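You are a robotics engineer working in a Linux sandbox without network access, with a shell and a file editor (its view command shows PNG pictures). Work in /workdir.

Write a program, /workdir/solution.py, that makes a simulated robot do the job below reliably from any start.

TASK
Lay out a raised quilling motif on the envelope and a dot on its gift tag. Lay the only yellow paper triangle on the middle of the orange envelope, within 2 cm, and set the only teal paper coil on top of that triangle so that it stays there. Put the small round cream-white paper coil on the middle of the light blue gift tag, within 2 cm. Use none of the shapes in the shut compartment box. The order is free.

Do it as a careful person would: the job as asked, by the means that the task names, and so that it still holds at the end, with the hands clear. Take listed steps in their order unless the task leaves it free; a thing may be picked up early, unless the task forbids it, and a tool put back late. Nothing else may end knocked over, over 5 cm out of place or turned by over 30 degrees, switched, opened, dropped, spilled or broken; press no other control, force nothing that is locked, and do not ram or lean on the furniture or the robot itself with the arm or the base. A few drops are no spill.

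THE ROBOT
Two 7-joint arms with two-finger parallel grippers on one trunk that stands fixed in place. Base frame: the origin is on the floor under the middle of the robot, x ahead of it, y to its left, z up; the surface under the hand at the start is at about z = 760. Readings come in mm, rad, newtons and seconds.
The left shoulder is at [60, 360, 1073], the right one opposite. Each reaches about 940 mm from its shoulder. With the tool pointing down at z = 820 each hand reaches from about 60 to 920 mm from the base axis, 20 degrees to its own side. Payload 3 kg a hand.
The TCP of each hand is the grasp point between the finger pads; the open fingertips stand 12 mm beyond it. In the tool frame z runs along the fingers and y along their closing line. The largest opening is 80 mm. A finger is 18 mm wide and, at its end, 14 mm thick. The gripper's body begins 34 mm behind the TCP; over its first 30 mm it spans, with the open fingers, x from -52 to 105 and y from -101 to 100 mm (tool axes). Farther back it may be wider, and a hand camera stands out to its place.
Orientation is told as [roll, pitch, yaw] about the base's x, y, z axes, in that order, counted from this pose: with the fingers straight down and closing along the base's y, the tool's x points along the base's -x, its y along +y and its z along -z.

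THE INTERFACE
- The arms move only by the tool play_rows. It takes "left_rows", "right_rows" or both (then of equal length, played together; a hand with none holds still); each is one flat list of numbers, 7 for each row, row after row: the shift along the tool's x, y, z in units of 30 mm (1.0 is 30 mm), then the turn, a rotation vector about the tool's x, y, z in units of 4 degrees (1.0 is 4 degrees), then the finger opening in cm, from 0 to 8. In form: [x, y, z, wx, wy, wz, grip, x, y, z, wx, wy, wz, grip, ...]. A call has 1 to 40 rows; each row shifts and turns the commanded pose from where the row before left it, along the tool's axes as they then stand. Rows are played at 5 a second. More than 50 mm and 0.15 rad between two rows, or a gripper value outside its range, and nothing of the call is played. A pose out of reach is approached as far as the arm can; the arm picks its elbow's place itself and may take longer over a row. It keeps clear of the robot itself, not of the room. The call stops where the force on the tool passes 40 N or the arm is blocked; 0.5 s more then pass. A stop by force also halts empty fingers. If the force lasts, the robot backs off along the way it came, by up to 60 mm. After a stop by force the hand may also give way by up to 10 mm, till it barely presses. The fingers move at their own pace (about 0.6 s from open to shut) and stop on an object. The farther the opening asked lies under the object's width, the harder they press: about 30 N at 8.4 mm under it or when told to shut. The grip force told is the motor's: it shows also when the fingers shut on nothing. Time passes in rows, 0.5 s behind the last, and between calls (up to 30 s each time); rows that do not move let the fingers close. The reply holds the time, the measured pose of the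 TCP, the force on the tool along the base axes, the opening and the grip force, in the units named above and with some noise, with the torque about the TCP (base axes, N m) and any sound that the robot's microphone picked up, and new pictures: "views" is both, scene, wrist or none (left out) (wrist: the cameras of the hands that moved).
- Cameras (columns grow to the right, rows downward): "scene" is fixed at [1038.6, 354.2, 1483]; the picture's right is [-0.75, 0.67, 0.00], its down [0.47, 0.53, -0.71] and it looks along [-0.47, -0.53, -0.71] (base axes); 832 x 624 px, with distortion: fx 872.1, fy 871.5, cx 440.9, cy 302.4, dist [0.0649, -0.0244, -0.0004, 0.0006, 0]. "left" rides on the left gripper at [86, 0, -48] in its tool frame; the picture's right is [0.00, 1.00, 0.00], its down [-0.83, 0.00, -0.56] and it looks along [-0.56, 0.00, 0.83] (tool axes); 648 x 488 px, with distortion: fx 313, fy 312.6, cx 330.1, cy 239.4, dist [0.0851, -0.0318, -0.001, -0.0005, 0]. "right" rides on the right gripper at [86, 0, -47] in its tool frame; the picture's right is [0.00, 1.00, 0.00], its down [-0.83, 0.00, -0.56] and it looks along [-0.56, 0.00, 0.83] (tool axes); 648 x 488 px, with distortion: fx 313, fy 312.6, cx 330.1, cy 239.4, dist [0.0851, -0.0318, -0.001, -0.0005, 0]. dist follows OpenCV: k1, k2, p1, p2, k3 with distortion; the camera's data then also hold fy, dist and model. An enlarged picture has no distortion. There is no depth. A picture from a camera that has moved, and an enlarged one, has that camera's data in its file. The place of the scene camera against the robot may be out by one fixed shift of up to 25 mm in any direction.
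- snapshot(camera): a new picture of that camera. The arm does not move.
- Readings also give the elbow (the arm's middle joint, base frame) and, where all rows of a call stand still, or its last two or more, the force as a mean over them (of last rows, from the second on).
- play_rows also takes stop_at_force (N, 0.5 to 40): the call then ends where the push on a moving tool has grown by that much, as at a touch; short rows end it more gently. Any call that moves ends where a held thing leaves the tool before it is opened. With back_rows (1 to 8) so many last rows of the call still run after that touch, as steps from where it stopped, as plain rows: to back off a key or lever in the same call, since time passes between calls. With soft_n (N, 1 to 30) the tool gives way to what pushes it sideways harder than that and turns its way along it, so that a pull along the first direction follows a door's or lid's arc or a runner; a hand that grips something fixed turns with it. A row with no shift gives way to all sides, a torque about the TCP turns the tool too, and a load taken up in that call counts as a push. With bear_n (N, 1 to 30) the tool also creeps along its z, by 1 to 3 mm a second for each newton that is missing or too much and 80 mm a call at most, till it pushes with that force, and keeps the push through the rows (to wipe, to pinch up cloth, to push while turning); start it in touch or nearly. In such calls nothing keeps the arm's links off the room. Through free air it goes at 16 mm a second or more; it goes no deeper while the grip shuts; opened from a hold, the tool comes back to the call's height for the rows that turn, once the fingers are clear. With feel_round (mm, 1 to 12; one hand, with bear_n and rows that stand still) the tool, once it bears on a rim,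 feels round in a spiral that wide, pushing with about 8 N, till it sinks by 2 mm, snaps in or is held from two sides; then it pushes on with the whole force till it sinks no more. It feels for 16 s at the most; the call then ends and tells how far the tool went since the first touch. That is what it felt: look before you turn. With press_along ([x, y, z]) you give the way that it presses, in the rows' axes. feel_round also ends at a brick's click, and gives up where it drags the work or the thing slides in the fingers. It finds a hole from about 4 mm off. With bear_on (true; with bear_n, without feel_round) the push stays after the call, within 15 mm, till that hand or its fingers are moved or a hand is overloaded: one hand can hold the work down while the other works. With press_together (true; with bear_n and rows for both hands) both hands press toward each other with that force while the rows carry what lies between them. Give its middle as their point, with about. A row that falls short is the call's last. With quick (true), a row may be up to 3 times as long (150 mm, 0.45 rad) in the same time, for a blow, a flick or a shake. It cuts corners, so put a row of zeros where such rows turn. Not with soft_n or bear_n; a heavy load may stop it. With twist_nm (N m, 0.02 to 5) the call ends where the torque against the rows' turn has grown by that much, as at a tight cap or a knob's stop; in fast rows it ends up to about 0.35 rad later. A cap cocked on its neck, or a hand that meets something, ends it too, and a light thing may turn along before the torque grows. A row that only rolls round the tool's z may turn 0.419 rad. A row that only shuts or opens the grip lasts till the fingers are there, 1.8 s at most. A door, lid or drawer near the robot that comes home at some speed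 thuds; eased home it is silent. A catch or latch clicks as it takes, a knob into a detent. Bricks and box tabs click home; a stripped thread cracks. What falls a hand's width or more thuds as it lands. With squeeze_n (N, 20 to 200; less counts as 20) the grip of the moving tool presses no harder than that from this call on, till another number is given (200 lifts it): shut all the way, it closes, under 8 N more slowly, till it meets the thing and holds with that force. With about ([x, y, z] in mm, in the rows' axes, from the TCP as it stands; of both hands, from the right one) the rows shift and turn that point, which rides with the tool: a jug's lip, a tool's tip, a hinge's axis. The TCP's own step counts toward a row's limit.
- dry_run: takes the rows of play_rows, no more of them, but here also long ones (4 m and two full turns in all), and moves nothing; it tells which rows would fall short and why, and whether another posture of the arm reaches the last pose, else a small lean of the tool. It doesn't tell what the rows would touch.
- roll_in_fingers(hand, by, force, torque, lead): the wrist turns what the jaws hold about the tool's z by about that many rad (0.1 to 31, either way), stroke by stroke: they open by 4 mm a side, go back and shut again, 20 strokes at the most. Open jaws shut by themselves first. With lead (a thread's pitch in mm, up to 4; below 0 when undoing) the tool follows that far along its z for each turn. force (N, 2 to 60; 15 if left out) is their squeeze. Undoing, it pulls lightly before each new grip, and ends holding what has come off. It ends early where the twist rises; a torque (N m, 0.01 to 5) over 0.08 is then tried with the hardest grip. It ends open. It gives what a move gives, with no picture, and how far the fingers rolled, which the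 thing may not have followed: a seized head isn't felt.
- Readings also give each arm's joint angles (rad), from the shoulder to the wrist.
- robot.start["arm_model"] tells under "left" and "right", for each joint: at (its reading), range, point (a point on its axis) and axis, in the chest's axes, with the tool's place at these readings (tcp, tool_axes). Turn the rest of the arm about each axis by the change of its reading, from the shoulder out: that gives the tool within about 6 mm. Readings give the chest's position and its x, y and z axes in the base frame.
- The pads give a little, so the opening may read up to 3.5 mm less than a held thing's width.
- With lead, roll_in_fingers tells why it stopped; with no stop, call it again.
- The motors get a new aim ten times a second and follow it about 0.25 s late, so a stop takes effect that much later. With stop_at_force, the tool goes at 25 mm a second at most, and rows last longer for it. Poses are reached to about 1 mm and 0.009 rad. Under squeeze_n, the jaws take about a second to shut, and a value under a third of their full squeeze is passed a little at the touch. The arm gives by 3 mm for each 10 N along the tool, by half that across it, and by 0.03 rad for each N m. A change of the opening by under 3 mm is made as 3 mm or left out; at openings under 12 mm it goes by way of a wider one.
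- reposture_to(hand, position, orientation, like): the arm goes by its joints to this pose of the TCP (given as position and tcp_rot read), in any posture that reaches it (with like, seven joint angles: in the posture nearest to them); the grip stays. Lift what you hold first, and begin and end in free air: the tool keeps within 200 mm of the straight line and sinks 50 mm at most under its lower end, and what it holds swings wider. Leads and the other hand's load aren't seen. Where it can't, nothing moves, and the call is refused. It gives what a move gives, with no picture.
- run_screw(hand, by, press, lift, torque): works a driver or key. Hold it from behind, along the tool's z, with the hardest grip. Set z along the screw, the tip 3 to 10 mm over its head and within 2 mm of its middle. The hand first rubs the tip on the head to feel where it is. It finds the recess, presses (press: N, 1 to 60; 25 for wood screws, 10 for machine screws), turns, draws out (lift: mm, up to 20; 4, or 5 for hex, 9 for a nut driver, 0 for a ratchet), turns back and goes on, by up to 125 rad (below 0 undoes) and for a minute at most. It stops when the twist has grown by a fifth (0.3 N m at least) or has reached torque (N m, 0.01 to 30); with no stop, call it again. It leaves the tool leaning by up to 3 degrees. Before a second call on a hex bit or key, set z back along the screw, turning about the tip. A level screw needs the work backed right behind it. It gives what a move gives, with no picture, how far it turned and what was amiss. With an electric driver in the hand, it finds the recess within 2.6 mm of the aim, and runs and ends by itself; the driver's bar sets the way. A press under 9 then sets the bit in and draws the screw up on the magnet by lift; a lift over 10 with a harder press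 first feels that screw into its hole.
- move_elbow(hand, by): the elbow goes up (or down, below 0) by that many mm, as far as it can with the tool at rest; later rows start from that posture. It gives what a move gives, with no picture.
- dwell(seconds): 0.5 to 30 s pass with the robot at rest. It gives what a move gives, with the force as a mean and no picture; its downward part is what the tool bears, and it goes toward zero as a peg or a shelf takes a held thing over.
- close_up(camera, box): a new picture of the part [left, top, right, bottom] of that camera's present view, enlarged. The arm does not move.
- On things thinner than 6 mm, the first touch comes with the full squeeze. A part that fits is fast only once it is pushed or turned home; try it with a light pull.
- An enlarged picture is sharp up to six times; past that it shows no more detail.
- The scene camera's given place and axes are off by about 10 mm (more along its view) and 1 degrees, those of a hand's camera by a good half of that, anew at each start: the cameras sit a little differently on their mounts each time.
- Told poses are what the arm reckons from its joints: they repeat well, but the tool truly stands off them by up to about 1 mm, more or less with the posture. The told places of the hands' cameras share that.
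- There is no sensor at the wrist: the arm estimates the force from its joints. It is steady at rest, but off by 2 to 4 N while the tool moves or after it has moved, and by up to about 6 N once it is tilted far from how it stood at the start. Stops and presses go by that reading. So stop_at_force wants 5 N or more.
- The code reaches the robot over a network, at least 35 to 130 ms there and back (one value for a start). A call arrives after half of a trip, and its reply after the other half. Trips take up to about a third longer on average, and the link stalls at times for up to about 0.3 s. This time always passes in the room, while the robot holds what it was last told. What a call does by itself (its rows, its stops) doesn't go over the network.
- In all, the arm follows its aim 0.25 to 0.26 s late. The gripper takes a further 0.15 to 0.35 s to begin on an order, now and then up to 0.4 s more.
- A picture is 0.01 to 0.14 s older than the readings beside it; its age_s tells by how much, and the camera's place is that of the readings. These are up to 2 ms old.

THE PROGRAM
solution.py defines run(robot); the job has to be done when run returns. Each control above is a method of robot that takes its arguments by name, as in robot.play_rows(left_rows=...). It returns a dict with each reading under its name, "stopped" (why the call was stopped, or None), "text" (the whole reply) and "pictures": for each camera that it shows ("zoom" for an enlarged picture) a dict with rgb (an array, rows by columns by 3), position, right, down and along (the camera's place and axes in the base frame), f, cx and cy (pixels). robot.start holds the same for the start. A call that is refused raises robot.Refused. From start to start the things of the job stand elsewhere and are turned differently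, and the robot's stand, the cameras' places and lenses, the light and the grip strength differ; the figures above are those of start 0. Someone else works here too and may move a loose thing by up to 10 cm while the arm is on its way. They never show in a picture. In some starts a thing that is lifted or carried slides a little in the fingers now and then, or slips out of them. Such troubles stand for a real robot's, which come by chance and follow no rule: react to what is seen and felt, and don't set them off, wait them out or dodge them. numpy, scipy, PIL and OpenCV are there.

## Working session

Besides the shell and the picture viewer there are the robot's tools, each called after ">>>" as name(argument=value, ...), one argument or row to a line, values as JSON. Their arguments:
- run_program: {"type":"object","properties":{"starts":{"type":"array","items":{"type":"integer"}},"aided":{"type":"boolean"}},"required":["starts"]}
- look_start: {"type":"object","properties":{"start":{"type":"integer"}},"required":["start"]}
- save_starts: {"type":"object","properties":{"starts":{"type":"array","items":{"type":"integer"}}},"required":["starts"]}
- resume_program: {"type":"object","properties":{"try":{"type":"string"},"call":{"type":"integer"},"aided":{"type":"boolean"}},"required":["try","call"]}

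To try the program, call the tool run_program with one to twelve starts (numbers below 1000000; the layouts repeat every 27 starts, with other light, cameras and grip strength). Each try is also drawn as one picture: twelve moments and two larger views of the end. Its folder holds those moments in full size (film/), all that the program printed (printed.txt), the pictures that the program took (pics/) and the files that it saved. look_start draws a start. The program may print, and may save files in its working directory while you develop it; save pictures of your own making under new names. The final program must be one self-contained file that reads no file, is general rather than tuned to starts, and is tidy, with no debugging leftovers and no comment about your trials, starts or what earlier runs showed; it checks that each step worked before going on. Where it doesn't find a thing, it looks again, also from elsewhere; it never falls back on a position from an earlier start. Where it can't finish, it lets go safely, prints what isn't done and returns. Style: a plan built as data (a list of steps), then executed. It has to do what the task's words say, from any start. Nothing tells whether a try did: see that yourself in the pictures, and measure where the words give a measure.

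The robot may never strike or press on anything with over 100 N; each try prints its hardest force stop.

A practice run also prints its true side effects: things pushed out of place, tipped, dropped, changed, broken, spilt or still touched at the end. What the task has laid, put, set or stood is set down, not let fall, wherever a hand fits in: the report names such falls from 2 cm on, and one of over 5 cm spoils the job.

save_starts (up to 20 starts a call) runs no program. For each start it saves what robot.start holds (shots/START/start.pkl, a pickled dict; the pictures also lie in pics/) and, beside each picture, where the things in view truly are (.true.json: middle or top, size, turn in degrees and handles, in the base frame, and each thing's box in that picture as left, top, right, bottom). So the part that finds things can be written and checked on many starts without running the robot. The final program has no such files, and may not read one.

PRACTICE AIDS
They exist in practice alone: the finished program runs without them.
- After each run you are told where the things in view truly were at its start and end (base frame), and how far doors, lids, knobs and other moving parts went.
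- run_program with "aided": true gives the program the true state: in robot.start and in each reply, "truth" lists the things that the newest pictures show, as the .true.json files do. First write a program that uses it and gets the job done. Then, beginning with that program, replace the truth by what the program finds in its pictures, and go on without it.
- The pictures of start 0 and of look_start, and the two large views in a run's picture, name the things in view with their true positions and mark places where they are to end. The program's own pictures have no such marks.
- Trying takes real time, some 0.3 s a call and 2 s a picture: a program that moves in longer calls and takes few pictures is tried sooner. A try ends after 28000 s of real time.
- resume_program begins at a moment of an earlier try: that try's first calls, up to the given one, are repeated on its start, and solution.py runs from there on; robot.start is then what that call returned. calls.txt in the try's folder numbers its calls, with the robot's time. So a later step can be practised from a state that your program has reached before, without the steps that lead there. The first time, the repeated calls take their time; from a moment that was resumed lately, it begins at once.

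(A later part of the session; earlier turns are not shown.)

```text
truly, at the start (base frame, mm): quilled triangle middle [633.0, 102.0, 762.0], turned 156.0 degrees; gift envelope middle [750.0, -50.0, 760.0], turned -91.0 degrees; quilled coil middle [663.0, 195.0, 762.0], turned 41.0 degrees; quilled coil middle [542.0, -159.0, 762.0], turned -7.0 degrees; gift tag middle [643.0, -319.0, 760.0], turned -2.0 degrees; quilled triangle middle [721.0, 93.0, 762.0], turned -90.0 degrees; tweezer leg middle [714.0, 344.0, 765.0], turned to -0.0 degrees (shut 0.0, open 6.0); craft tweezers middle [720.0, 344.0, 765.0], turned -78.0 degrees; orange envelope end middle [751.0, 24.0, 760.0], turned to 0.1 degrees (shut 0.0, open 70.0); craft glue tip cap middle [720.0, -350.0, 767.0], turned -90.0 degrees; craft glue bottle middle [678.0, -115.0, 772.0], turned -20.0 degrees; quilled triangle middle [824.0, 317.0, 766.0], turned -90.0 degrees; craft glue nozzle middle [693.0, -72.0, 772.0], turned -20.0 degrees; quilled triangle middle [825.0, 344.0, 766.0], turned -90.0 degrees; quilled triangle middle [848.0, 315.0, 766.0], turned -90.0 degrees; quilled triangle middle [823.0, -5.0, 762.0], turned -90.0 degrees
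truly, at the end (base frame, mm): quilled triangle middle [749.0, -50.0, 764.0], turned 156.0 degrees; gift envelope middle [751.0, -50.0, 760.0], turned -91.0 degrees; quilled coil middle [751.0, -50.0, 769.0], turned 69.0 degrees; quilled coil middle [642.0, -320.0, 763.0], turned 0.0 degrees; gift tag middle [643.0, -319.0, 760.0], turned -2.0 degrees; craft tweezers middle [720.0, 344.0, 765.0], turned -78.0 degrees; tweezer leg middle [714.0, 344.0, 765.0], turned to -0.0 degrees (shut 0.0, open 6.0); craft glue tip cap middle [720.0, -350.0, 767.0], turned -90.0 degrees; felt pen middle [726.0, 562.0, 765.0], turned -16.0 degrees; green envelope end middle [696.0, -629.0, 760.0], turned to 0.1 degrees (shut 0.0, open 70.0); pen cap middle [778.0, 547.0, 765.0], turned -16.0 degrees; gift tag middle [790.0, -450.0, 760.0], turned -82.0 degrees; gift envelope middle [770.0, -625.0, 760.0], turned 3.0 degrees; quilled triangle middle [824.0, 471.0, 766.0], turned -90.0 degrees; quilled triangle middle [825.0, 446.0, 766.0], turned -90.0 degrees; quilled triangle middle [828.0, 408.0, 766.0], turned -90.0 degrees
truly, parts that move: tweezer leg turns from 0 (shut) to 6 (open) degrees: -0 at the start, -0 to -0 on the way, -0 at the end; orange envelope end turns from 0 (shut) to 70 (open) degrees: 0.1 at the start, -0.6 to 0.1 on the way, -0.6 at the end; green envelope end turns from 0 (shut) to 70 (open) degrees: 0.1 at the start, 0.1 to 0.1 on the way, 0.1 at the end; orange envelope flap turns from 0 (shut) to 178 (open) degrees: -0 at the start, -0 to -0 on the way, -0 at the end; orange envelope end turns from 0 (shut) to 70 (open) degrees: -0.6 at the start, -1.1 to -0.5 on the way, -0.6 at the end; orange envelope end turns from 0 (shut) to 70 (open) degrees: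 0.1 at the start, 0 to 0.1 on the way, 0.1 at the end; orange envelope end turns from 0 (shut) to 70 (open) degrees: -1.1 at the start, -1.1 to -0.6 on the way, -0.6 at the end
Setback: the teal coil slipped out of the fingers.
Checked: the teal coil lies 36 mm from the middle of the yellow triangle.
Done: the motif is on the envelope and the dot is on the tag.

start 311: the program ran to its end; ended at 307 s after 184 calls; force stops 0; side effects: none; picture: runs/045_start311/film.png
truly, at the start (base frame, mm): quilled triangle middle [533.0, 102.0, 762.0], turned -79.0 degrees; gift envelope middle [750.0, -50.0, 760.0], turned -91.0 degrees; quilled coil middle [590.0, 6.0, 762.0], turned -41.0 degrees; quilled coil middle [510.0, -189.0, 762.0], turned -6.0 degrees; gift tag middle [763.0, -228.0, 760.0], turned -46.0 degrees; quilled triangle middle [721.0, 93.0, 762.0], turned -90.0 degrees; craft glue tip cap middle [720.0, -350.0, 767.0], turned -90.0 degrees; tweezer leg middle [714.0, 344.0, 765.0], turned to -0.0 degrees (shut 0.0, open 6.0); craft tweezers middle [720.0, 344.0, 765.0], turned -78.0 degrees; orange envelope end middle [751.0, 24.0, 760.0], turned to 0.1 degrees (shut 0.0, open 70.0); craft glue bottle middle [678.0, -115.0, 772.0], turned -20.0 degrees; craft glue nozzle middle [693.0, -72.0, 772.0], turned -20.0 degrees; orange envelope flap middle [749.0, -134.0, 760.0], turned to -0.0 degrees (shut 0.0, open 178.0); gift tag middle [790.0, -450.0, 760.0], turned -82.0 degrees; quilled triangle middle [848.0, 315.0, 766.0], turned -90.0 degrees; orange envelope end middle [749.0, -124.0, 761.0], turned to -0.6 degrees (shut 0.0, open 70.0)
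truly, at the end (base frame, mm): quilled triangle middle [751.0, -50.0, 764.0], turned -23.0 degrees; gift envelope middle [750.0, -50.0, 760.0], turned -91.0 degrees; quilled coil middle [750.0, -50.0, 769.0], turned -46.0 degrees; quilled coil middle [763.0, -228.0, 763.0], turned -5.0 degrees; gift tag middle [763.0, -228.0, 760.0], turned -46.0 degrees; craft tweezers middle [720.0, 344.0, 765.0], turned -78.0 degrees; tweezer leg middle [714.0, 344.0, 765.0], turned to -0.0 degrees (shut 0.0, open 6.0); craft glue tip cap middle [720.0, -350.0, 767.0], turned -90.0 degrees; green envelope end middle [696.0, -629.0, 760.0], turned to 0.1 degrees (shut 0.0, open 70.0); gift tag middle [790.0, -450.0, 760.0], turned -82.0 degrees; gift envelope middle [770.0, -625.0, 760.0], turned 3.0 degrees
truly, parts that move: tweezer leg turns from 0 (shut) to 6 (open) degrees: -0 at the start, -0 to -0 on the way, -0 at the end; orange envelope end turns from 0 (shut) to 70 (open) degrees: 0.1 at the start, 0 to 0.1 on the way, 0.1 at the end; orange envelope flap turns from 0 (shut) to 178 (open) degrees: -0 at the start, -0 to -0 on the way, -0 at the end; orange envelope end turns from 0 (shut) to 70 (open) degrees: -0.6 at the start, -0.7 to -0.6 on the way, -0.7 at the end; orange envelope end turns from 0 (shut) to 70 (open) degrees: 0.1 at the start, -0.6 to 0.1 on the way, -0.6 at the end; green envelope end turns from 0 (shut) to 70 (open) degrees: 0.1 at the start, 0.1 to 0.1 on the way, 0.1 at the end; orange envelope end turns from 0 (shut) to 70 (open) degrees: -1.1 at the start, -1.1 to -0.5 on the way, -0.6 at the end
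Setback: the yellow triangle slipped out of the fingers.
Setback: the teal coil slipped out of the fingers.
Done: the motif is on the envelope and the dot is on the tag.

start 312: the program ran to its end; ended at 233 s after 135 calls; force stops 0; side effects: none; picture: runs/045_start312/film.png
truly, at the start (base frame, mm): quilled triangle middle [613.0, 194.0, 762.0], turned -94.0 degrees; gift envelope middle [700.0, 50.0, 760.0], turned -91.0 degrees; quilled coil middle [596.0, 312.0, 762.0], turned -34.0 degrees; quilled coil middle [381.0, -163.0, 762.0], turned 29.0 degrees; gift tag middle [749.0, -110.0, 760.0], turned 38.0 degrees; craft glue bottle middle [628.0, -15.0, 772.0], turned -20.0 degrees; craft glue tip cap middle [670.0, -250.0, 767.0], turned -90.0 degrees; tweezer leg middle [664.0, 444.0, 765.0], turned to -0.0 degrees (shut 0.0, open 6.0); craft tweezers middle [670.0, 444.0, 765.0], turned -78.0 degrees; craft glue nozzle middle [643.0, 28.0, 772.0], turned -20.0 degrees; orange envelope flap middle [699.0, -34.0, 760.0], turned to -0.0 degrees (shut 0.0, open 178.0); quilled triangle middle [671.0, 193.0, 762.0], turned -90.0 degrees; orange envelope end middle [699.0, -24.0, 761.0], turned to -0.6 degrees (shut 0.0, open 70.0); quilled triangle middle [773.0, 417.0, 766.0], turned -90.0 degrees; quilled triangle middle [775.0, 444.0, 766.0], turned -90.0 degrees; quilled triangle middle [798.0, 415.0, 766.0], turned -90.0 degrees
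truly, at the end (base frame, mm): quilled triangle middle [701.0, 49.0, 764.0], turned -25.0 degrees; gift envelope middle [700.0, 50.0, 760.0], turned -91.0 degrees; quilled coil middle [699.0, 50.0, 769.0], turned -34.0 degrees; quilled coil middle [748.0, -112.0, 763.0], turned 27.0 degrees; gift tag middle [749.0, -110.0, 760.0], turned 38.0 degrees; green envelope end middle [646.0, -529.0, 760.0], turned to 0.1 degrees (shut 0.0, open 70.0); gift envelope middle [720.0, -525.0, 760.0], turned 3.0 degrees; craft glue tip cap middle [670.0, -250.0, 767.0], turned -90.0 degrees; gift tag middle [740.0, -350.0, 760.0], turned -82.0 degrees; quilled triangle middle [671.0, 193.0, 762.0], turned -90.0 degrees; green envelope end middle [794.0, -521.0, 761.0], turned to -0.6 degrees (shut 0.0, open 70.0); compartment box middle [822.0, 495.0, 772.0], turned -90.0 degrees
truly, parts that move: tweezer leg turns from 0 (shut) to 6 (open) degrees: -0 at the start, -0 to -0 on the way, -0 at the end; orange envelope flap turns from 0 (shut) to 178 (open) degrees: -0 at the start, -0 to -0 on the way, -0 at the end; orange envelope end turns from 0 (shut) to 70 (open) degrees: -0.6 at the start, -0.6 to 0.1 on the way, -0.6 at the end; green envelope end turns from 0 (shut) to 70 (open) degrees: 0.1 at the start, 0.1 to 0.1 on the way, 0.1 at the end; green envelope end turns from 0 (shut) to 70 (open) degrees: 0.1 at the start, 0.1 to 0.1 on the way, 0.1 at the end; green envelope end turns from 0 (shut) to 70 (open) degrees: -0.6 at the start, -0.6 to -0.6 on the way, -0.6 at the end; orange envelope end turns from 0 (shut) to 70 (open) degrees: 0.1 at the start, 0 to 0.1 on the way, 0.1 at the end; orange envelope end turns from 0 (shut) to 70 (open) degrees: -0.6 at the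 start, -1.1 to -0.5 on the way, -0.6 at the end
Done: the motif is on the envelope and the dot is on the tag.
```

```bash
cd /workdir/runs/045_start309 && head -12 printed.txt; cat printed.txt | sed 's/[0-9]\+/N/' | sort | uniq -c; sed -n 100,190p calls.txt | awk '{printf "%s:%s:%s ", $1,$2,substr($4,1,2)}'; echo; ls pics | grep png | sort -n | sed -n 30,75p | tr '\n' ' '
```

```text
Setback: the yellow triangle slipped out of the fingers.
Setback: the yellow triangle slipped out of the fingers.
Setback: the teal coil slipped out of the fingers.
Setback: the yellow triangle is no longer where it was.
Checked: the teal coil lies 16 mm from the middle of the yellow triangle.
Setback: the yellow triangle has been moved since it was laid.
Checked: the teal coil lies 15 mm from the middle of the yellow triangle.
Setback: the teal coil is no longer where it was.
Checked: the teal coil lies 16 mm from the middle of the yellow triangle.
Setback: the teal coil is no longer where it was.
Checked: the teal coil lies 17 mm from the middle of the yellow triangle.
Setback: the teal coil is no longer where it was.
     28 Checked: the teal coil lies N mm from the middle of the yellow triangle.
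      1 Not done: teal coil on the yellow triangle, as the teal coil lies N mm from the middle of the yellow triangle.
     24 Setback: the teal coil is no longer where it was.
      1 Setback: the teal coil slipped out of the fingers.
      1 Setback: the yellow triangle has been moved since it was laid.
      1 Setback: the yellow triangle is no longer where it was.
      2 Setback: the yellow triangle slipped out of the fingers.
100:172.2:pl 101:174.5:pl 102:176.5:pl 103:177.9:pl 104:179.6:pl 105:181.2:pl 106:182.6:pl 107:182.8:cl 108:184.7:pl 109:184.9:sn 110:187.4:pl 111:187.5:sn 112:190.0:pl 113:190.1:sn 114:191.6:pl 115:193.0:pl 116:193.2:cl 117:195.5:pl 118:200.2:pl 119:201.4:pl 120:203.6:pl 121:205.1:pl 122:206.3:pl 123:207.5:pl 124:208.8:pl 125:213.2:pl 126:214.5:pl 127:216.1:pl 128:217.9:pl 129:219.4:pl 130:219.5:cl 131:221.5:pl 132:221.6:sn 133:224.6:pl 134:225.9:pl 135:226.0:cl 136:229.3:pl 137:230.5:pl 138:230.6:cl 139:233.6:pl 140:233.7:sn 141:236.4:pl 142:236.6:sn 143:238.3:pl 144:239.7:pl 145:239.8:cl 146:242.2:pl 147:245.8:pl 148:248.1:pl 149:250.0:pl 150:252.8:pl 151:255.7:pl 152:256.9:pl 153:257.0:cl 154:257.3:cl 155:259.5:pl 156:260.9:pl 157:262.7:pl 158:264.4:pl 159:265.9:pl 160:266.1:cl 161:267.5:pl 162:267.7:cl 163:270.7:pl 164:270.8:sn 165:273.7:pl 166:273.8:sn 167:275.5:pl 168:276.9:pl 169:277.1:cl 170:279.4:pl 171:284.8:pl 172:286.0:pl 173:288.7:pl 174:290.2:pl 175:291.6:pl 176:293.0:pl 177:294.3:pl 178:294.4:cl 179:296.1:pl 180:297.6:pl 181:298.8:pl 182:303.0:pl 183:304.3:pl 184:306.1:pl 185:307.9:pl 186:309.4:pl 187:309.5:cl 188:311.0:pl 189:311.2:cl 190:312.5:pl 
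086_left.png 090_zoom.png 102_zoom.png 104_left.png 107_zoom.png 109_left.png 111_left.png 113_left.png 117_zoom.png 131_zoom.png 133_left.png 136_left.png 138_left.png 141_zoom.png 157_zoom.png 159_left.png 163_zoom.png 166_zoom.png 168_left.png 171_left.png 174_zoom.png 183_zoom.png 184_zoom.png 191_zoom.png 193_zoom.png 195_left.png 197_left.png 200_zoom.png 211_zoom.png 220_zoom.png 223_zoom.png 225_zoom.png 227_left.png 229_zoom.png 232_left.png 234_left.png 238_zoom.png 241_left.png 245_right.png 248_right.png 250_right.png 254_left.png 256_left.png 258_zoom.png 261_zoom.png 265_zoom.png 
```

```bash
cd /workdir/runs/045_start309 && cat > /workdir/dev/sheet.py <<'EOF'
import sys
from PIL import Image, ImageDraw
d=sys.argv[1]; names=sys.argv[2:]
import glob
o=Image.new('RGB',(4*380,((len(names)+3)//4)*286))
for i,n in enumerate(names):
    f=glob.glob(f'{d}/pics/{int(n):03d}_*.png')[0]
    m=Image.open(f).convert('RGB').resize((380,286)); ImageDraw.Draw(m).text((4,4),f.split('/')[-1],fill='red'); o.paste(m,((i%4)*380,(i//4)*286))
o.save('/tmp/a.png')
EOF
python3 /workdir/dev/sheet.py . 166 174 183 184 191 193 200 211 220 223 225 229
```

```text
(no output)
```

View /tmp/a.png

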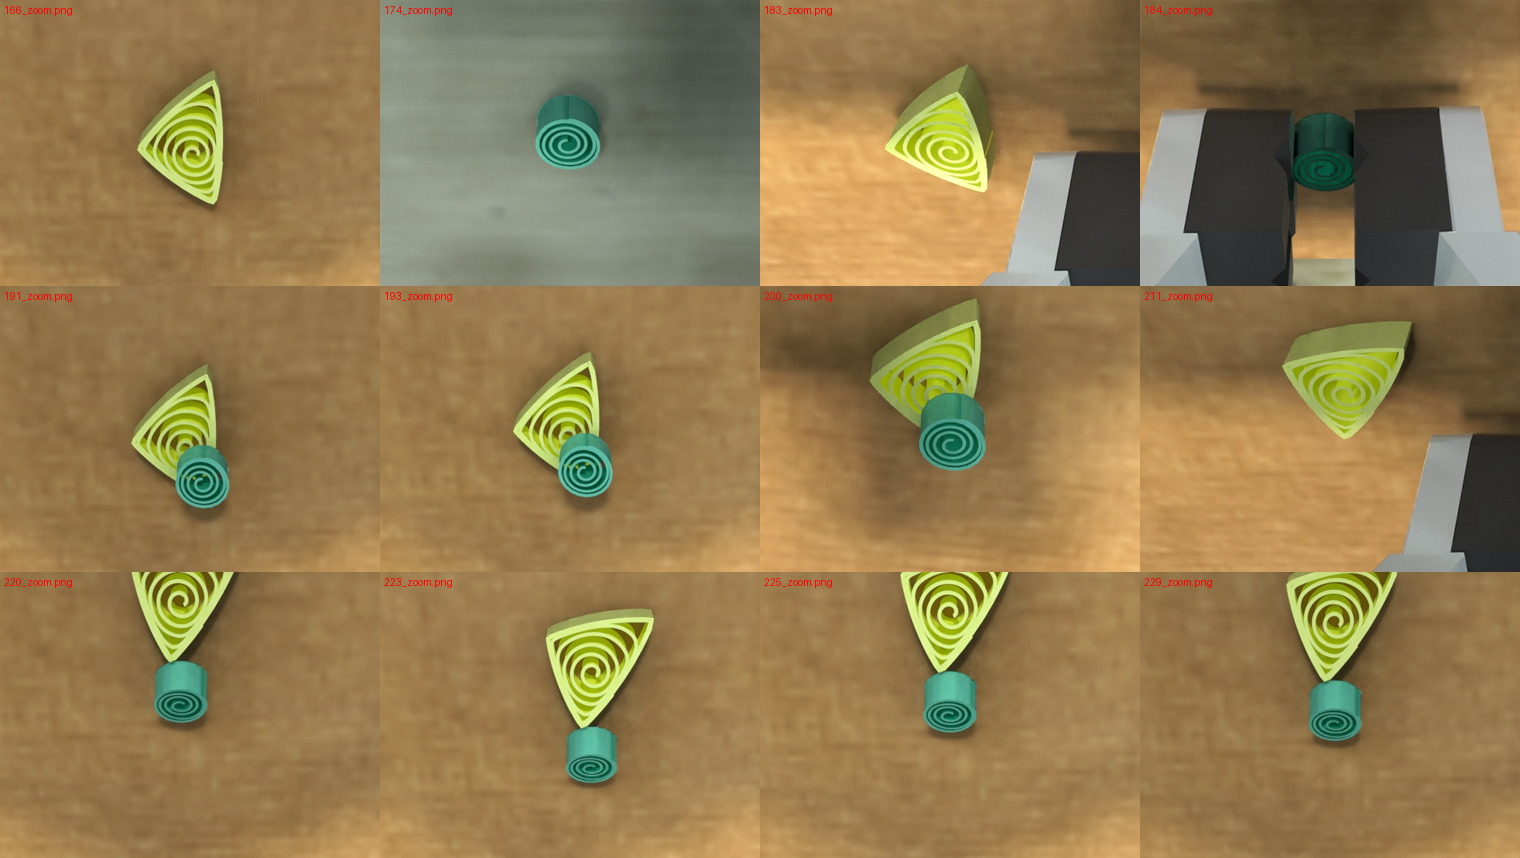

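```bash
cd /workdir && cat dev/runpics.py; cat dev/e8.py; cat runs/045_start309/pics/191_zoom.json | head -c 900
```

```text
import json,glob,cv2,numpy as np,pickle,importlib,sys
import main as M
np.set_printoptions(precision=2,suppress=True,linewidth=200)
CAM={'left':np.array([86,0,-48.]),'right':np.array([86,0,-47.])}
_s=pickle.load(open('/workdir/shots/0/start.pkl','rb'))
def _rel(side):
    p=_s['pictures'][side]; A=M.tool_axes(*_s[side+'_tcp_rot'])
    return A.T@(p['position']-np.array(_s[side+'_position'])),A.T@np.column_stack([p['right'],p['down'],p['along']])
REL=_rel('left')
def loadpic(f,cast=None,mount=np.zeros(6)):
    j=json.load(open(f[:-4]+'.json')); pic={k:(np.array(v) if isinstance(v,list) else v) for k,v in j.items()}
    pic['rgb']=cv2.imread(f)[:,:,::-1].copy()
    A=np.column_stack([pic['right'],pic['down'],pic['along']])@REL[1].T
    return M.View(pic,pic['position']-A@REL[0],A,mount,M.colour_cast([pic]) if cast is None else cast)

def runviews(run):
    fs=sorted(glob.glob(f'/workdir/runs/{run}/pics/*.png')); fs=[f for f in fs if '/000_' not in f]
    cast={s:M.colour_cast([loadpic(f).picture for f in [f for f in fs if f.endswith(s+'.png')][:2]]) for s in('left','right')}
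    return fs,cast
def truth0(run):
    import re
    return {m[0]:np.array(eval(m[1])) for m in re.findall(r'truth (\w+) (\[.*\])',open(f'/workdir/runs/{run}/log.txt').read())}

# ---- stress: first put pieces in awkward places, then run a fresh job
_CASES = {
 (614,137): [(TEAL,(-100,-45),1),(CREAM,(-114,-88),1),(TRIANGLE,(-50,143),1)],     # 0: by bottle / pink
 (611,122): [(CREAM,(10,50),1),(TEAL,(708,-179),0),(TRIANGLE,(-43,60),1)],        # 3: on sheets, astride an edge
 (554,99):  [(CREAM,(342,-260),0),(TEAL,(342,20),0),(TRIANGLE,(345,280),0)],      # 6: near the robot
 (591,129): [(CREAM,(500,120),0),(TRIANGLE,(560,-200),0),(TEAL,(640,-170),0)],    # 8: other side
 (458,144): [(TEAL,(-16,0),1),(TRIANGLE,(500,60),0),(CREAM,(514,60),0)],          # 9: teal by the goal, cream by the triangle
 (420,168): [(TEAL,(0,0),1),(CREAM,(600,-250),0)],                                # 10: teal on the goal
}
def run(robot):
    r = _Robot(robot)
    c = robot.start['truth'][0]['centre']; env = np.array(robot.start['truth'][1]['centre'][:2])
    case = min(_CASES.items(), key=lambda kv: distance(kv[0], c))[1]
    job = Job(r); job.survey()
    for piece, xy, rel in case:
        xy = np.array(xy) + env * rel
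        for _ in range(3):
            try:
                hand, found = job.locate(piece, xy); job.pick(hand, piece, found, job.scout(job.use(hand), found.xy, xy, [(piece, found)]), [])
                job.set_on_level(hand, xy, TABLE); break
            except Setback as e:
                print('setup:', e); job.places[piece] = hand.position[:2]
    for h in job.hands: h.park(); h.set_jaws(80)
    r.start = {**job.hands[0].reading, **job.hands[1].reading}
    _log('======== real job'); print('setup calls', r.n)
    try: _run(r)
    finally: print('calls', r.n)
{"position": [597.3, 49.8, 881.6], "right": [0.0024, 1.0, -0.0041], "down": [0.8262, 0.0004, 0.5633], "along": [0.5633, -0.0047, -0.8262], "f": 1415.3, "cx": 368.8, "cy": 593.8, "age_s": 0.045}
```

```bash
cd /workdir && diff dev/main.py solution.py && echo same && wc -l dev/main.py && sed -n 1,330p dev/main.py
```

```text
same
939 dev/main.py
"""Lays a raised quilling motif on an envelope and a dot on its gift tag.

The hand cameras find everything. Each is first calibrated on the piece that its hand
goes for. A piece is measured from above, pinched, carried low along a free route and set
down by touch; then the result is measured, and the step is done anew if it doesn't hold.
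Lengths are in mm and angles in rad; places are in the robot's base frame.
"""
from dataclasses import dataclass, replace
from itertools import product
from typing import Callable

import cv2
import numpy as np
from scipy import ndimage
from scipy.optimize import least_squares
from scipy.spatial.transform import Rotation

TABLE = 760.0               # height of the table top
TIP = 12.4                  # the fingertips stand this far beyond the TCP
TIP_GAP = 1.1               # they stay this far above what a gripped piece lies on
PAD = (18.0, 14.0)          # width and thickness of a fingertip
PINCH = 3.0                 # the jaws are asked to close this much under a piece's width
SKIM = TABLE + 10           # height of a carried piece's underside where the way is free
BERTH = 38.0                # the way counts as free this far from anything that lies about
CLEAR = TABLE + 47          # TCP height at which the fingers clear what lies on the table
HOVER = TABLE + 52          # TCP height for the last look at a piece
STUDY = TABLE + 75          # TCP height for a close look
LOOKOUT = TABLE + 240       # TCP height for an overview
SHOULDER = (60.0, 360.0)    # of the left arm; the right one is opposite
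REACH = (250.0, 795.0)      # of the TCP from its shoulder, seen from above
FOLDED = 500.0              # nearer to its shoulder, a hand meets the table too hard to feel for it
YAW_LIMIT = 1.65            # over a quarter turn, so that every closing line is on offer
ATTEMPTS = 8                # for one step
ROUNDS = 4                  # through the whole plan

# Places (x, y on the hand's own side, yaw) from which a hand looks over the table.
LOOKOUTS = [(370, 200, 0), (600, 200, 0), (560, 0, 0), (480, 430, 0),
            (640, 120, -1.1), (640, 260, 1.1), (320, 60, 0)]
PARK = (450, 450)


@dataclass(frozen=True)
class Thing:
    """likeness maps (lightness, redness, yellowness) to a score that is high on the thing."""
    name: str
    shape: str
    size: tuple
    height: float
    likeness: Callable


TRIANGLE = Thing('yellow triangle', 'triangle', (13, 18), 5.0,
                 lambda light, red, yellow: yellow - np.abs(red + 0.02))
TEAL = Thing('teal coil', 'coil', (8, 8), 5.0,
             lambda light, red, yellow: -red - 0.7 * np.abs(yellow))
CREAM = Thing('cream coil', 'coil', (7, 7), 5.0,
              lambda light, red, yellow: light - 1.6 * np.hypot(red + 0.01, yellow - 0.05))
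ENVELOPE = Thing('orange envelope', 'sheet', (86, 195), 1.0,
                 lambda light, red, yellow: np.minimum(red, yellow + 0.05) * (yellow < 0.6))
TAG = Thing('light blue tag', 'sheet', (55, 90), 0.3,
            lambda light, red, yellow: (-yellow - 0.5 * red) * (np.abs(red + 0.11) < 0.15))


@dataclass(frozen=True)
class Step:
    """The piece is to lie on the base, at most `within` from its middle."""
    piece: Thing
    base: Thing
    within: float


PLAN = [Step(CREAM, TAG, within=12),
        Step(TRIANGLE, ENVELOPE, within=14),
        Step(TEAL, TRIANGLE, within=2.8)]


class Setback(Exception):
    """Something went wrong that another attempt may mend."""


class Impasse(Setback):
    """A setback that another attempt at the same step won't mend."""


@dataclass
class Sighting:
    """Where a thing is: its middle, the height of its underside and its corner points."""
    xy: np.ndarray
    floor: float
    outline: np.ndarray


@dataclass
class Grip:
    """TCP place and yaw for taking a piece, and the piece's width between the jaws."""
    xy: np.ndarray
    yaw: float
    width: float


@dataclass
class Load:
    """A held piece."""
    piece: Thing
    offset: np.ndarray      # of its middle, along the tool's x and y
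    hang: float             # depth of its underside under the TCP
    source: np.ndarray      # where it lay
    room: Callable          # tells the free room along its way


def distance(a, b):
    return float(np.linalg.norm(np.subtract(a[:2], b[:2])))


def bearing(a, b):
    return np.arctan2(b[1] - a[1], b[0] - a[0])


def heading(yaw):
    return np.array([np.cos(yaw), np.sin(yaw)])


def tool_axes(roll, pitch, yaw):
    return Rotation.from_euler('xyz', [roll, pitch, yaw]).as_matrix() @ np.diag([-1.0, 1.0, -1.0])


# ---------------------------------------------------------------- pictures

def log_colours(rgb):
    """Lightness, redness and yellowness; the last two don't change with exposure or shade."""
    red, green, blue = np.moveaxis(np.log(np.asarray(rgb, np.float32) + 3), -1, 0)
    return np.stack([(red + green + blue) / 3, red - green, green - blue])


def colour_cast(pictures):
    """The bare table's hue in a camera's overviews; all colours are counted from it."""
    _, red, yellow = np.mean([np.median(log_colours(picture['rgb'][40:280]), axis=(1, 2))
                              for picture in pictures], axis=0)
    return np.float32([0, red, yellow])[:, None, None]


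@dataclass
class View:
    """A hand camera's picture with the tool's pose and the camera's mounting error."""
    picture: dict
    tcp: np.ndarray
    axes: np.ndarray
    mount: np.ndarray
    cast: np.ndarray

    @property
    def origin(self):
        return np.asarray(self.picture['position']) + self.axes @ self.mount[:3]

    def project(self, points):
        """Pixels (column, row) at which the points show."""
        camera = self.picture
        turn = Rotation.from_rotvec(self.axes @ self.mount[3:]).as_matrix()
        frame = turn @ np.column_stack([camera['right'], camera['down'], camera['along']])
        local = (np.asarray(points, float) - self.origin) @ frame
        depth = np.maximum(local[..., 2], 1e-3)
        x = np.clip(local[..., 0] / depth, -1.4, 1.4)
        y = np.clip(local[..., 1] / depth, -1.1, 1.1)
        if camera.get('dist') is not None:
            k1, k2, p1, p2, k3 = camera['dist']
            r2 = x * x + y * y
            gain = 1 + r2 * (k1 + r2 * (k2 + r2 * k3))
            x, y = (x * gain + 2 * p1 * x * y + p2 * (r2 + 2 * x * x),
                    y * gain + 2 * p2 * x * y + p1 * (r2 + 2 * y * y))
        return np.stack([camera['cx'] + camera['f'] * x,
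                         camera['cy'] + camera.get('fy', camera['f']) * y], -1)

    def relevel(self, xy, z, new_z):
        """Where the line of sight through (xy, z) is at the height new_z."""
        origin = self.origin
        return origin[:2] + (xy - origin[:2]) * (origin[2] - new_z) / (origin[2] - z)


class Map:
    """A square part of a view, laid flat on the level plane at height z."""

    def __init__(self, view, centre, half, step, z, past_fingers=False):
        count = int(half / step)
        self.step, self.cast = step, view.cast
        self.xy = centre[:2] + step * np.dstack(np.mgrid[-count:count + 1, -count:count + 1])
        pixels = view.project(np.dstack([self.xy, np.full(self.xy.shape[:2], z)])).astype(np.float32)
        rgb = view.picture['rgb'].astype(np.float32)
        self.rgb = cv2.remap(rgb, pixels, None, cv2.INTER_LINEAR, borderMode=cv2.BORDER_REPLICATE)
        rows, columns = rgb.shape[:2]
        if not past_fingers:
            rows = min(rows, view.project(view.tcp + view.axes @ [PAD[0] / 2 + 4, 0, TIP + 4])[1])
        self.seen = (pixels >= 0).all(-1) & (pixels < [columns - 1, rows - 1]).all(-1)

    def colours(self, blur):
        return log_colours(cv2.GaussianBlur(self.rgb, (0, 0), blur / self.step)) - self.cast

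    def backdrop(self, width):
        """The colours without the things that are small against that width."""
        rgb = cv2.medianBlur(self.rgb.astype(np.uint8), int(width / self.step) | 1)
        return log_colours(rgb) - self.cast

    def cells(self, xy):
        return np.round((xy - self.xy[0, 0]) / self.step).astype(np.int32)


def without_specks(mask, cells):
    return cv2.morphologyEx(mask.astype(np.uint8), cv2.MORPH_OPEN, np.ones((cells, cells), np.uint8))


def grown(mask, cells):
    return cv2.dilate(mask.astype(np.uint8), np.ones((2 * cells + 1,) * 2, np.uint8)) > 0


def find_spots(view, piece):
    """(cost, xy) of the spots in a wide view that have the piece's colour and size."""
    flat = Map(view, view.tcp, 1.6 * (view.origin[2] - TABLE), 1.0, TABLE + piece.height / 2)
    colours = flat.colours(0.9)
    score = piece.likeness(*colours) - np.maximum(piece.likeness(*flat.backdrop(35)), 0)
    labels, _ = ndimage.label((score > 0.16) & flat.seen)
    spots = []
    for label, box in enumerate(ndimage.find_objects(labels), 1):
        blob = labels[box] == label
        peak = score[box][blob].max()
        core = blob & (score[box] > 0.45 * peak)
        if peak < 0.22 or not 12 <= core.sum() <= 500:
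            continue
        points = flat.xy[box][core]
        size = 4 * np.sqrt(np.maximum(np.linalg.eigvalsh(np.cov(points.T)), 0.01))
        misfit = np.abs(np.log(size / np.add(piece.size, [0, 1])))
        if misfit[0] > 0.55 or misfit[1] > 0.65:
            continue
        around = tuple(slice(max(span.start - 18, 0), span.stop + 18) for span in box)
        ring = flat.seen[around] & ~grown(labels[around] == label, 4)
        ground = colours[(slice(None), *around)][:, ring]
        if ground.size == 0:
            continue
        unrest = np.percentile(np.abs(ground - np.median(ground, axis=1, keepdims=True)), 70, axis=1)
        cost = 2 * misfit.sum() + 4 * unrest.sum() + 3 * max(0.4 - peak, 0)
        if piece is CREAM:
            _, red, yellow = np.median(colours[(slice(None), *box)][:, core], axis=1)
            if yellow < -0.08:
                continue
            cost += 10 * np.hypot(red + 0.01, yellow - 0.05)
        spots.append((cost, points.mean(0)))
    return spots


def find_sheets(view, sheet):
    """(cost, Sighting, is it wholly in view) of the patches in a wide view that may be the sheet.

    The light's hue varies over the table, so the patches are cut out at several levels.
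    """
    flat = Map(view, view.tcp, 1.6 * (view.origin[2] - TABLE), 1.5, TABLE + sheet.height)
    score = sheet.likeness(*flat.colours(1.2))
    border = ~ndimage.binary_erosion(flat.seen, iterations=3)
    found = []
    for level in np.arange(0.06, 0.3, 0.03):
        labels, _ = ndimage.label(without_specks((score > level) & flat.seen, 5))
        areas = np.bincount(labels.ravel()) * flat.step ** 2
        for label in 1 + np.flatnonzero(np.abs(areas[1:] / np.prod(sheet.size) - 0.8) < 0.65):
            patch = labels == label
            ring = grown(patch, 6) & ~grown(patch, 2) & flat.seen
            if not ring.any() or np.median(score[patch]) - np.median(score[ring]) < 0.13:
                continue
            rectangle = cv2.minAreaRect(flat.xy[patch].astype(np.float32))
            size = np.sort(rectangle[1]) + flat.step
            misfit, fill = np.abs(np.log(size / sheet.size)).max(), areas[label] / size.prod()
            whole = not (patch & border).any()
            if not whole or (misfit < 0.22 and fill > 0.75):
                sighting = Sighting(np.array(rectangle[0]), TABLE, cv2.boxPoints(rectangle))
                found.append((misfit + 1 - fill + (0 if whole else 1), sighting, whole))
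    found.sort(key=lambda entry: entry[0])
    return [entry for index, entry in enumerate(found)
            if all(distance(entry[1].xy, better[1].xy) > sheet.size[0] for better in found[:index])]


def rough_places(view, thing):
    """(cost, xy) of whatever may be the thing in a wide view, the likeliest first."""
    if thing.shape == 'sheet':
        places = [(cost, sighting.xy) for cost, sighting, _ in find_sheets(view, thing)]
    else:
        places = find_spots(view, thing)
    return sorted(places, key=lambda place: place[0])


def measure_coil(view, coil, near, half, floor, least_score):
    """Finds the point that the edges of the coil's turns run round."""
    flat = Map(view, near, half, 0.12, floor + coil.height, past_fingers=True)
    light = flat.colours(0.09)[0]
    slope = (cv2.Sobel(light, -1, 0, 1) + 1j * cv2.Sobel(light, -1, 1, 0)) / (8 * flat.step)
    edges = slope ** 2 / ((np.abs(slope) + 1e-6) * (np.abs(slope) + 0.15)) * flat.seen
    radius = coil.size[0] / 2
    count = int((radius + 0.3) / flat.step)
    arm = np.tensordot([1, 1j], np.mgrid[-count:count + 1, -count:count + 1] * flat.step, 1)
    disc = (np.abs(arm) > 0.7) & (np.abs(arm) < radius + 0.3)
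    rings = disc * np.exp(2j * np.angle(arm)) / disc.sum()
    score = sum(cv2.filter2D(np.float32(part(edges)), -1, np.float32(part(rings)))
                for part in (np.real, np.imag))
    light, red, yellow = flat.colours(1.2)
    if coil is CREAM:
        score *= (np.abs(red) < 0.13) & (np.abs(yellow - 0.1) < 0.19)
    else:
        score *= coil.likeness(light, red, yellow) > 0.3
    best = np.unravel_index(np.argmax(score), score.shape)
    if score[best] < least_score:
        return None
    rim = radius * heading(np.linspace(0, 2 * np.pi, 72, endpoint=False)).T
    return Sighting(flat.xy[best], floor, flat.xy[best] + rim)


def measure_footprint(view, piece, near, half, floor):
    """The footprint is what the silhouette covers at the piece's foot and at its top alike."""
    inside = True
    for z in (floor, floor + piece.height):
        flat = Map(view, near, half, 0.15, z, past_fingers=True)
        colours = flat.colours(0.25)
        score = piece.likeness(*colours)
        mask = without_specks((score > 0.22 + max(np.median(score), 0)) & flat.seen, 3)
        if not mask.any():
            return None
        under_coil = without_specks(TEAL.likeness(*colours) > 0.25, 3)
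        labels, _ = ndimage.label(grown(mask | under_coil, 5))
        mask &= labels == 1 + np.argmax(np.bincount(labels[mask > 0])[1:])
        hull = cv2.fillConvexPoly(np.zeros_like(mask), cv2.convexHull(cv2.findNonZero(mask)), 1)
        inside = inside & (hull > 0)
    points = flat.xy[inside]
    if not 0.42 < len(points) * flat.step ** 2 / np.prod(piece.size) < 1.1:
        return None
    outline = cv2.convexHull(points.astype(np.float32))[:, 0]
    widths = np.ptp(outline @ heading(np.radians(np.arange(0, 180, 3))), axis=0)
```

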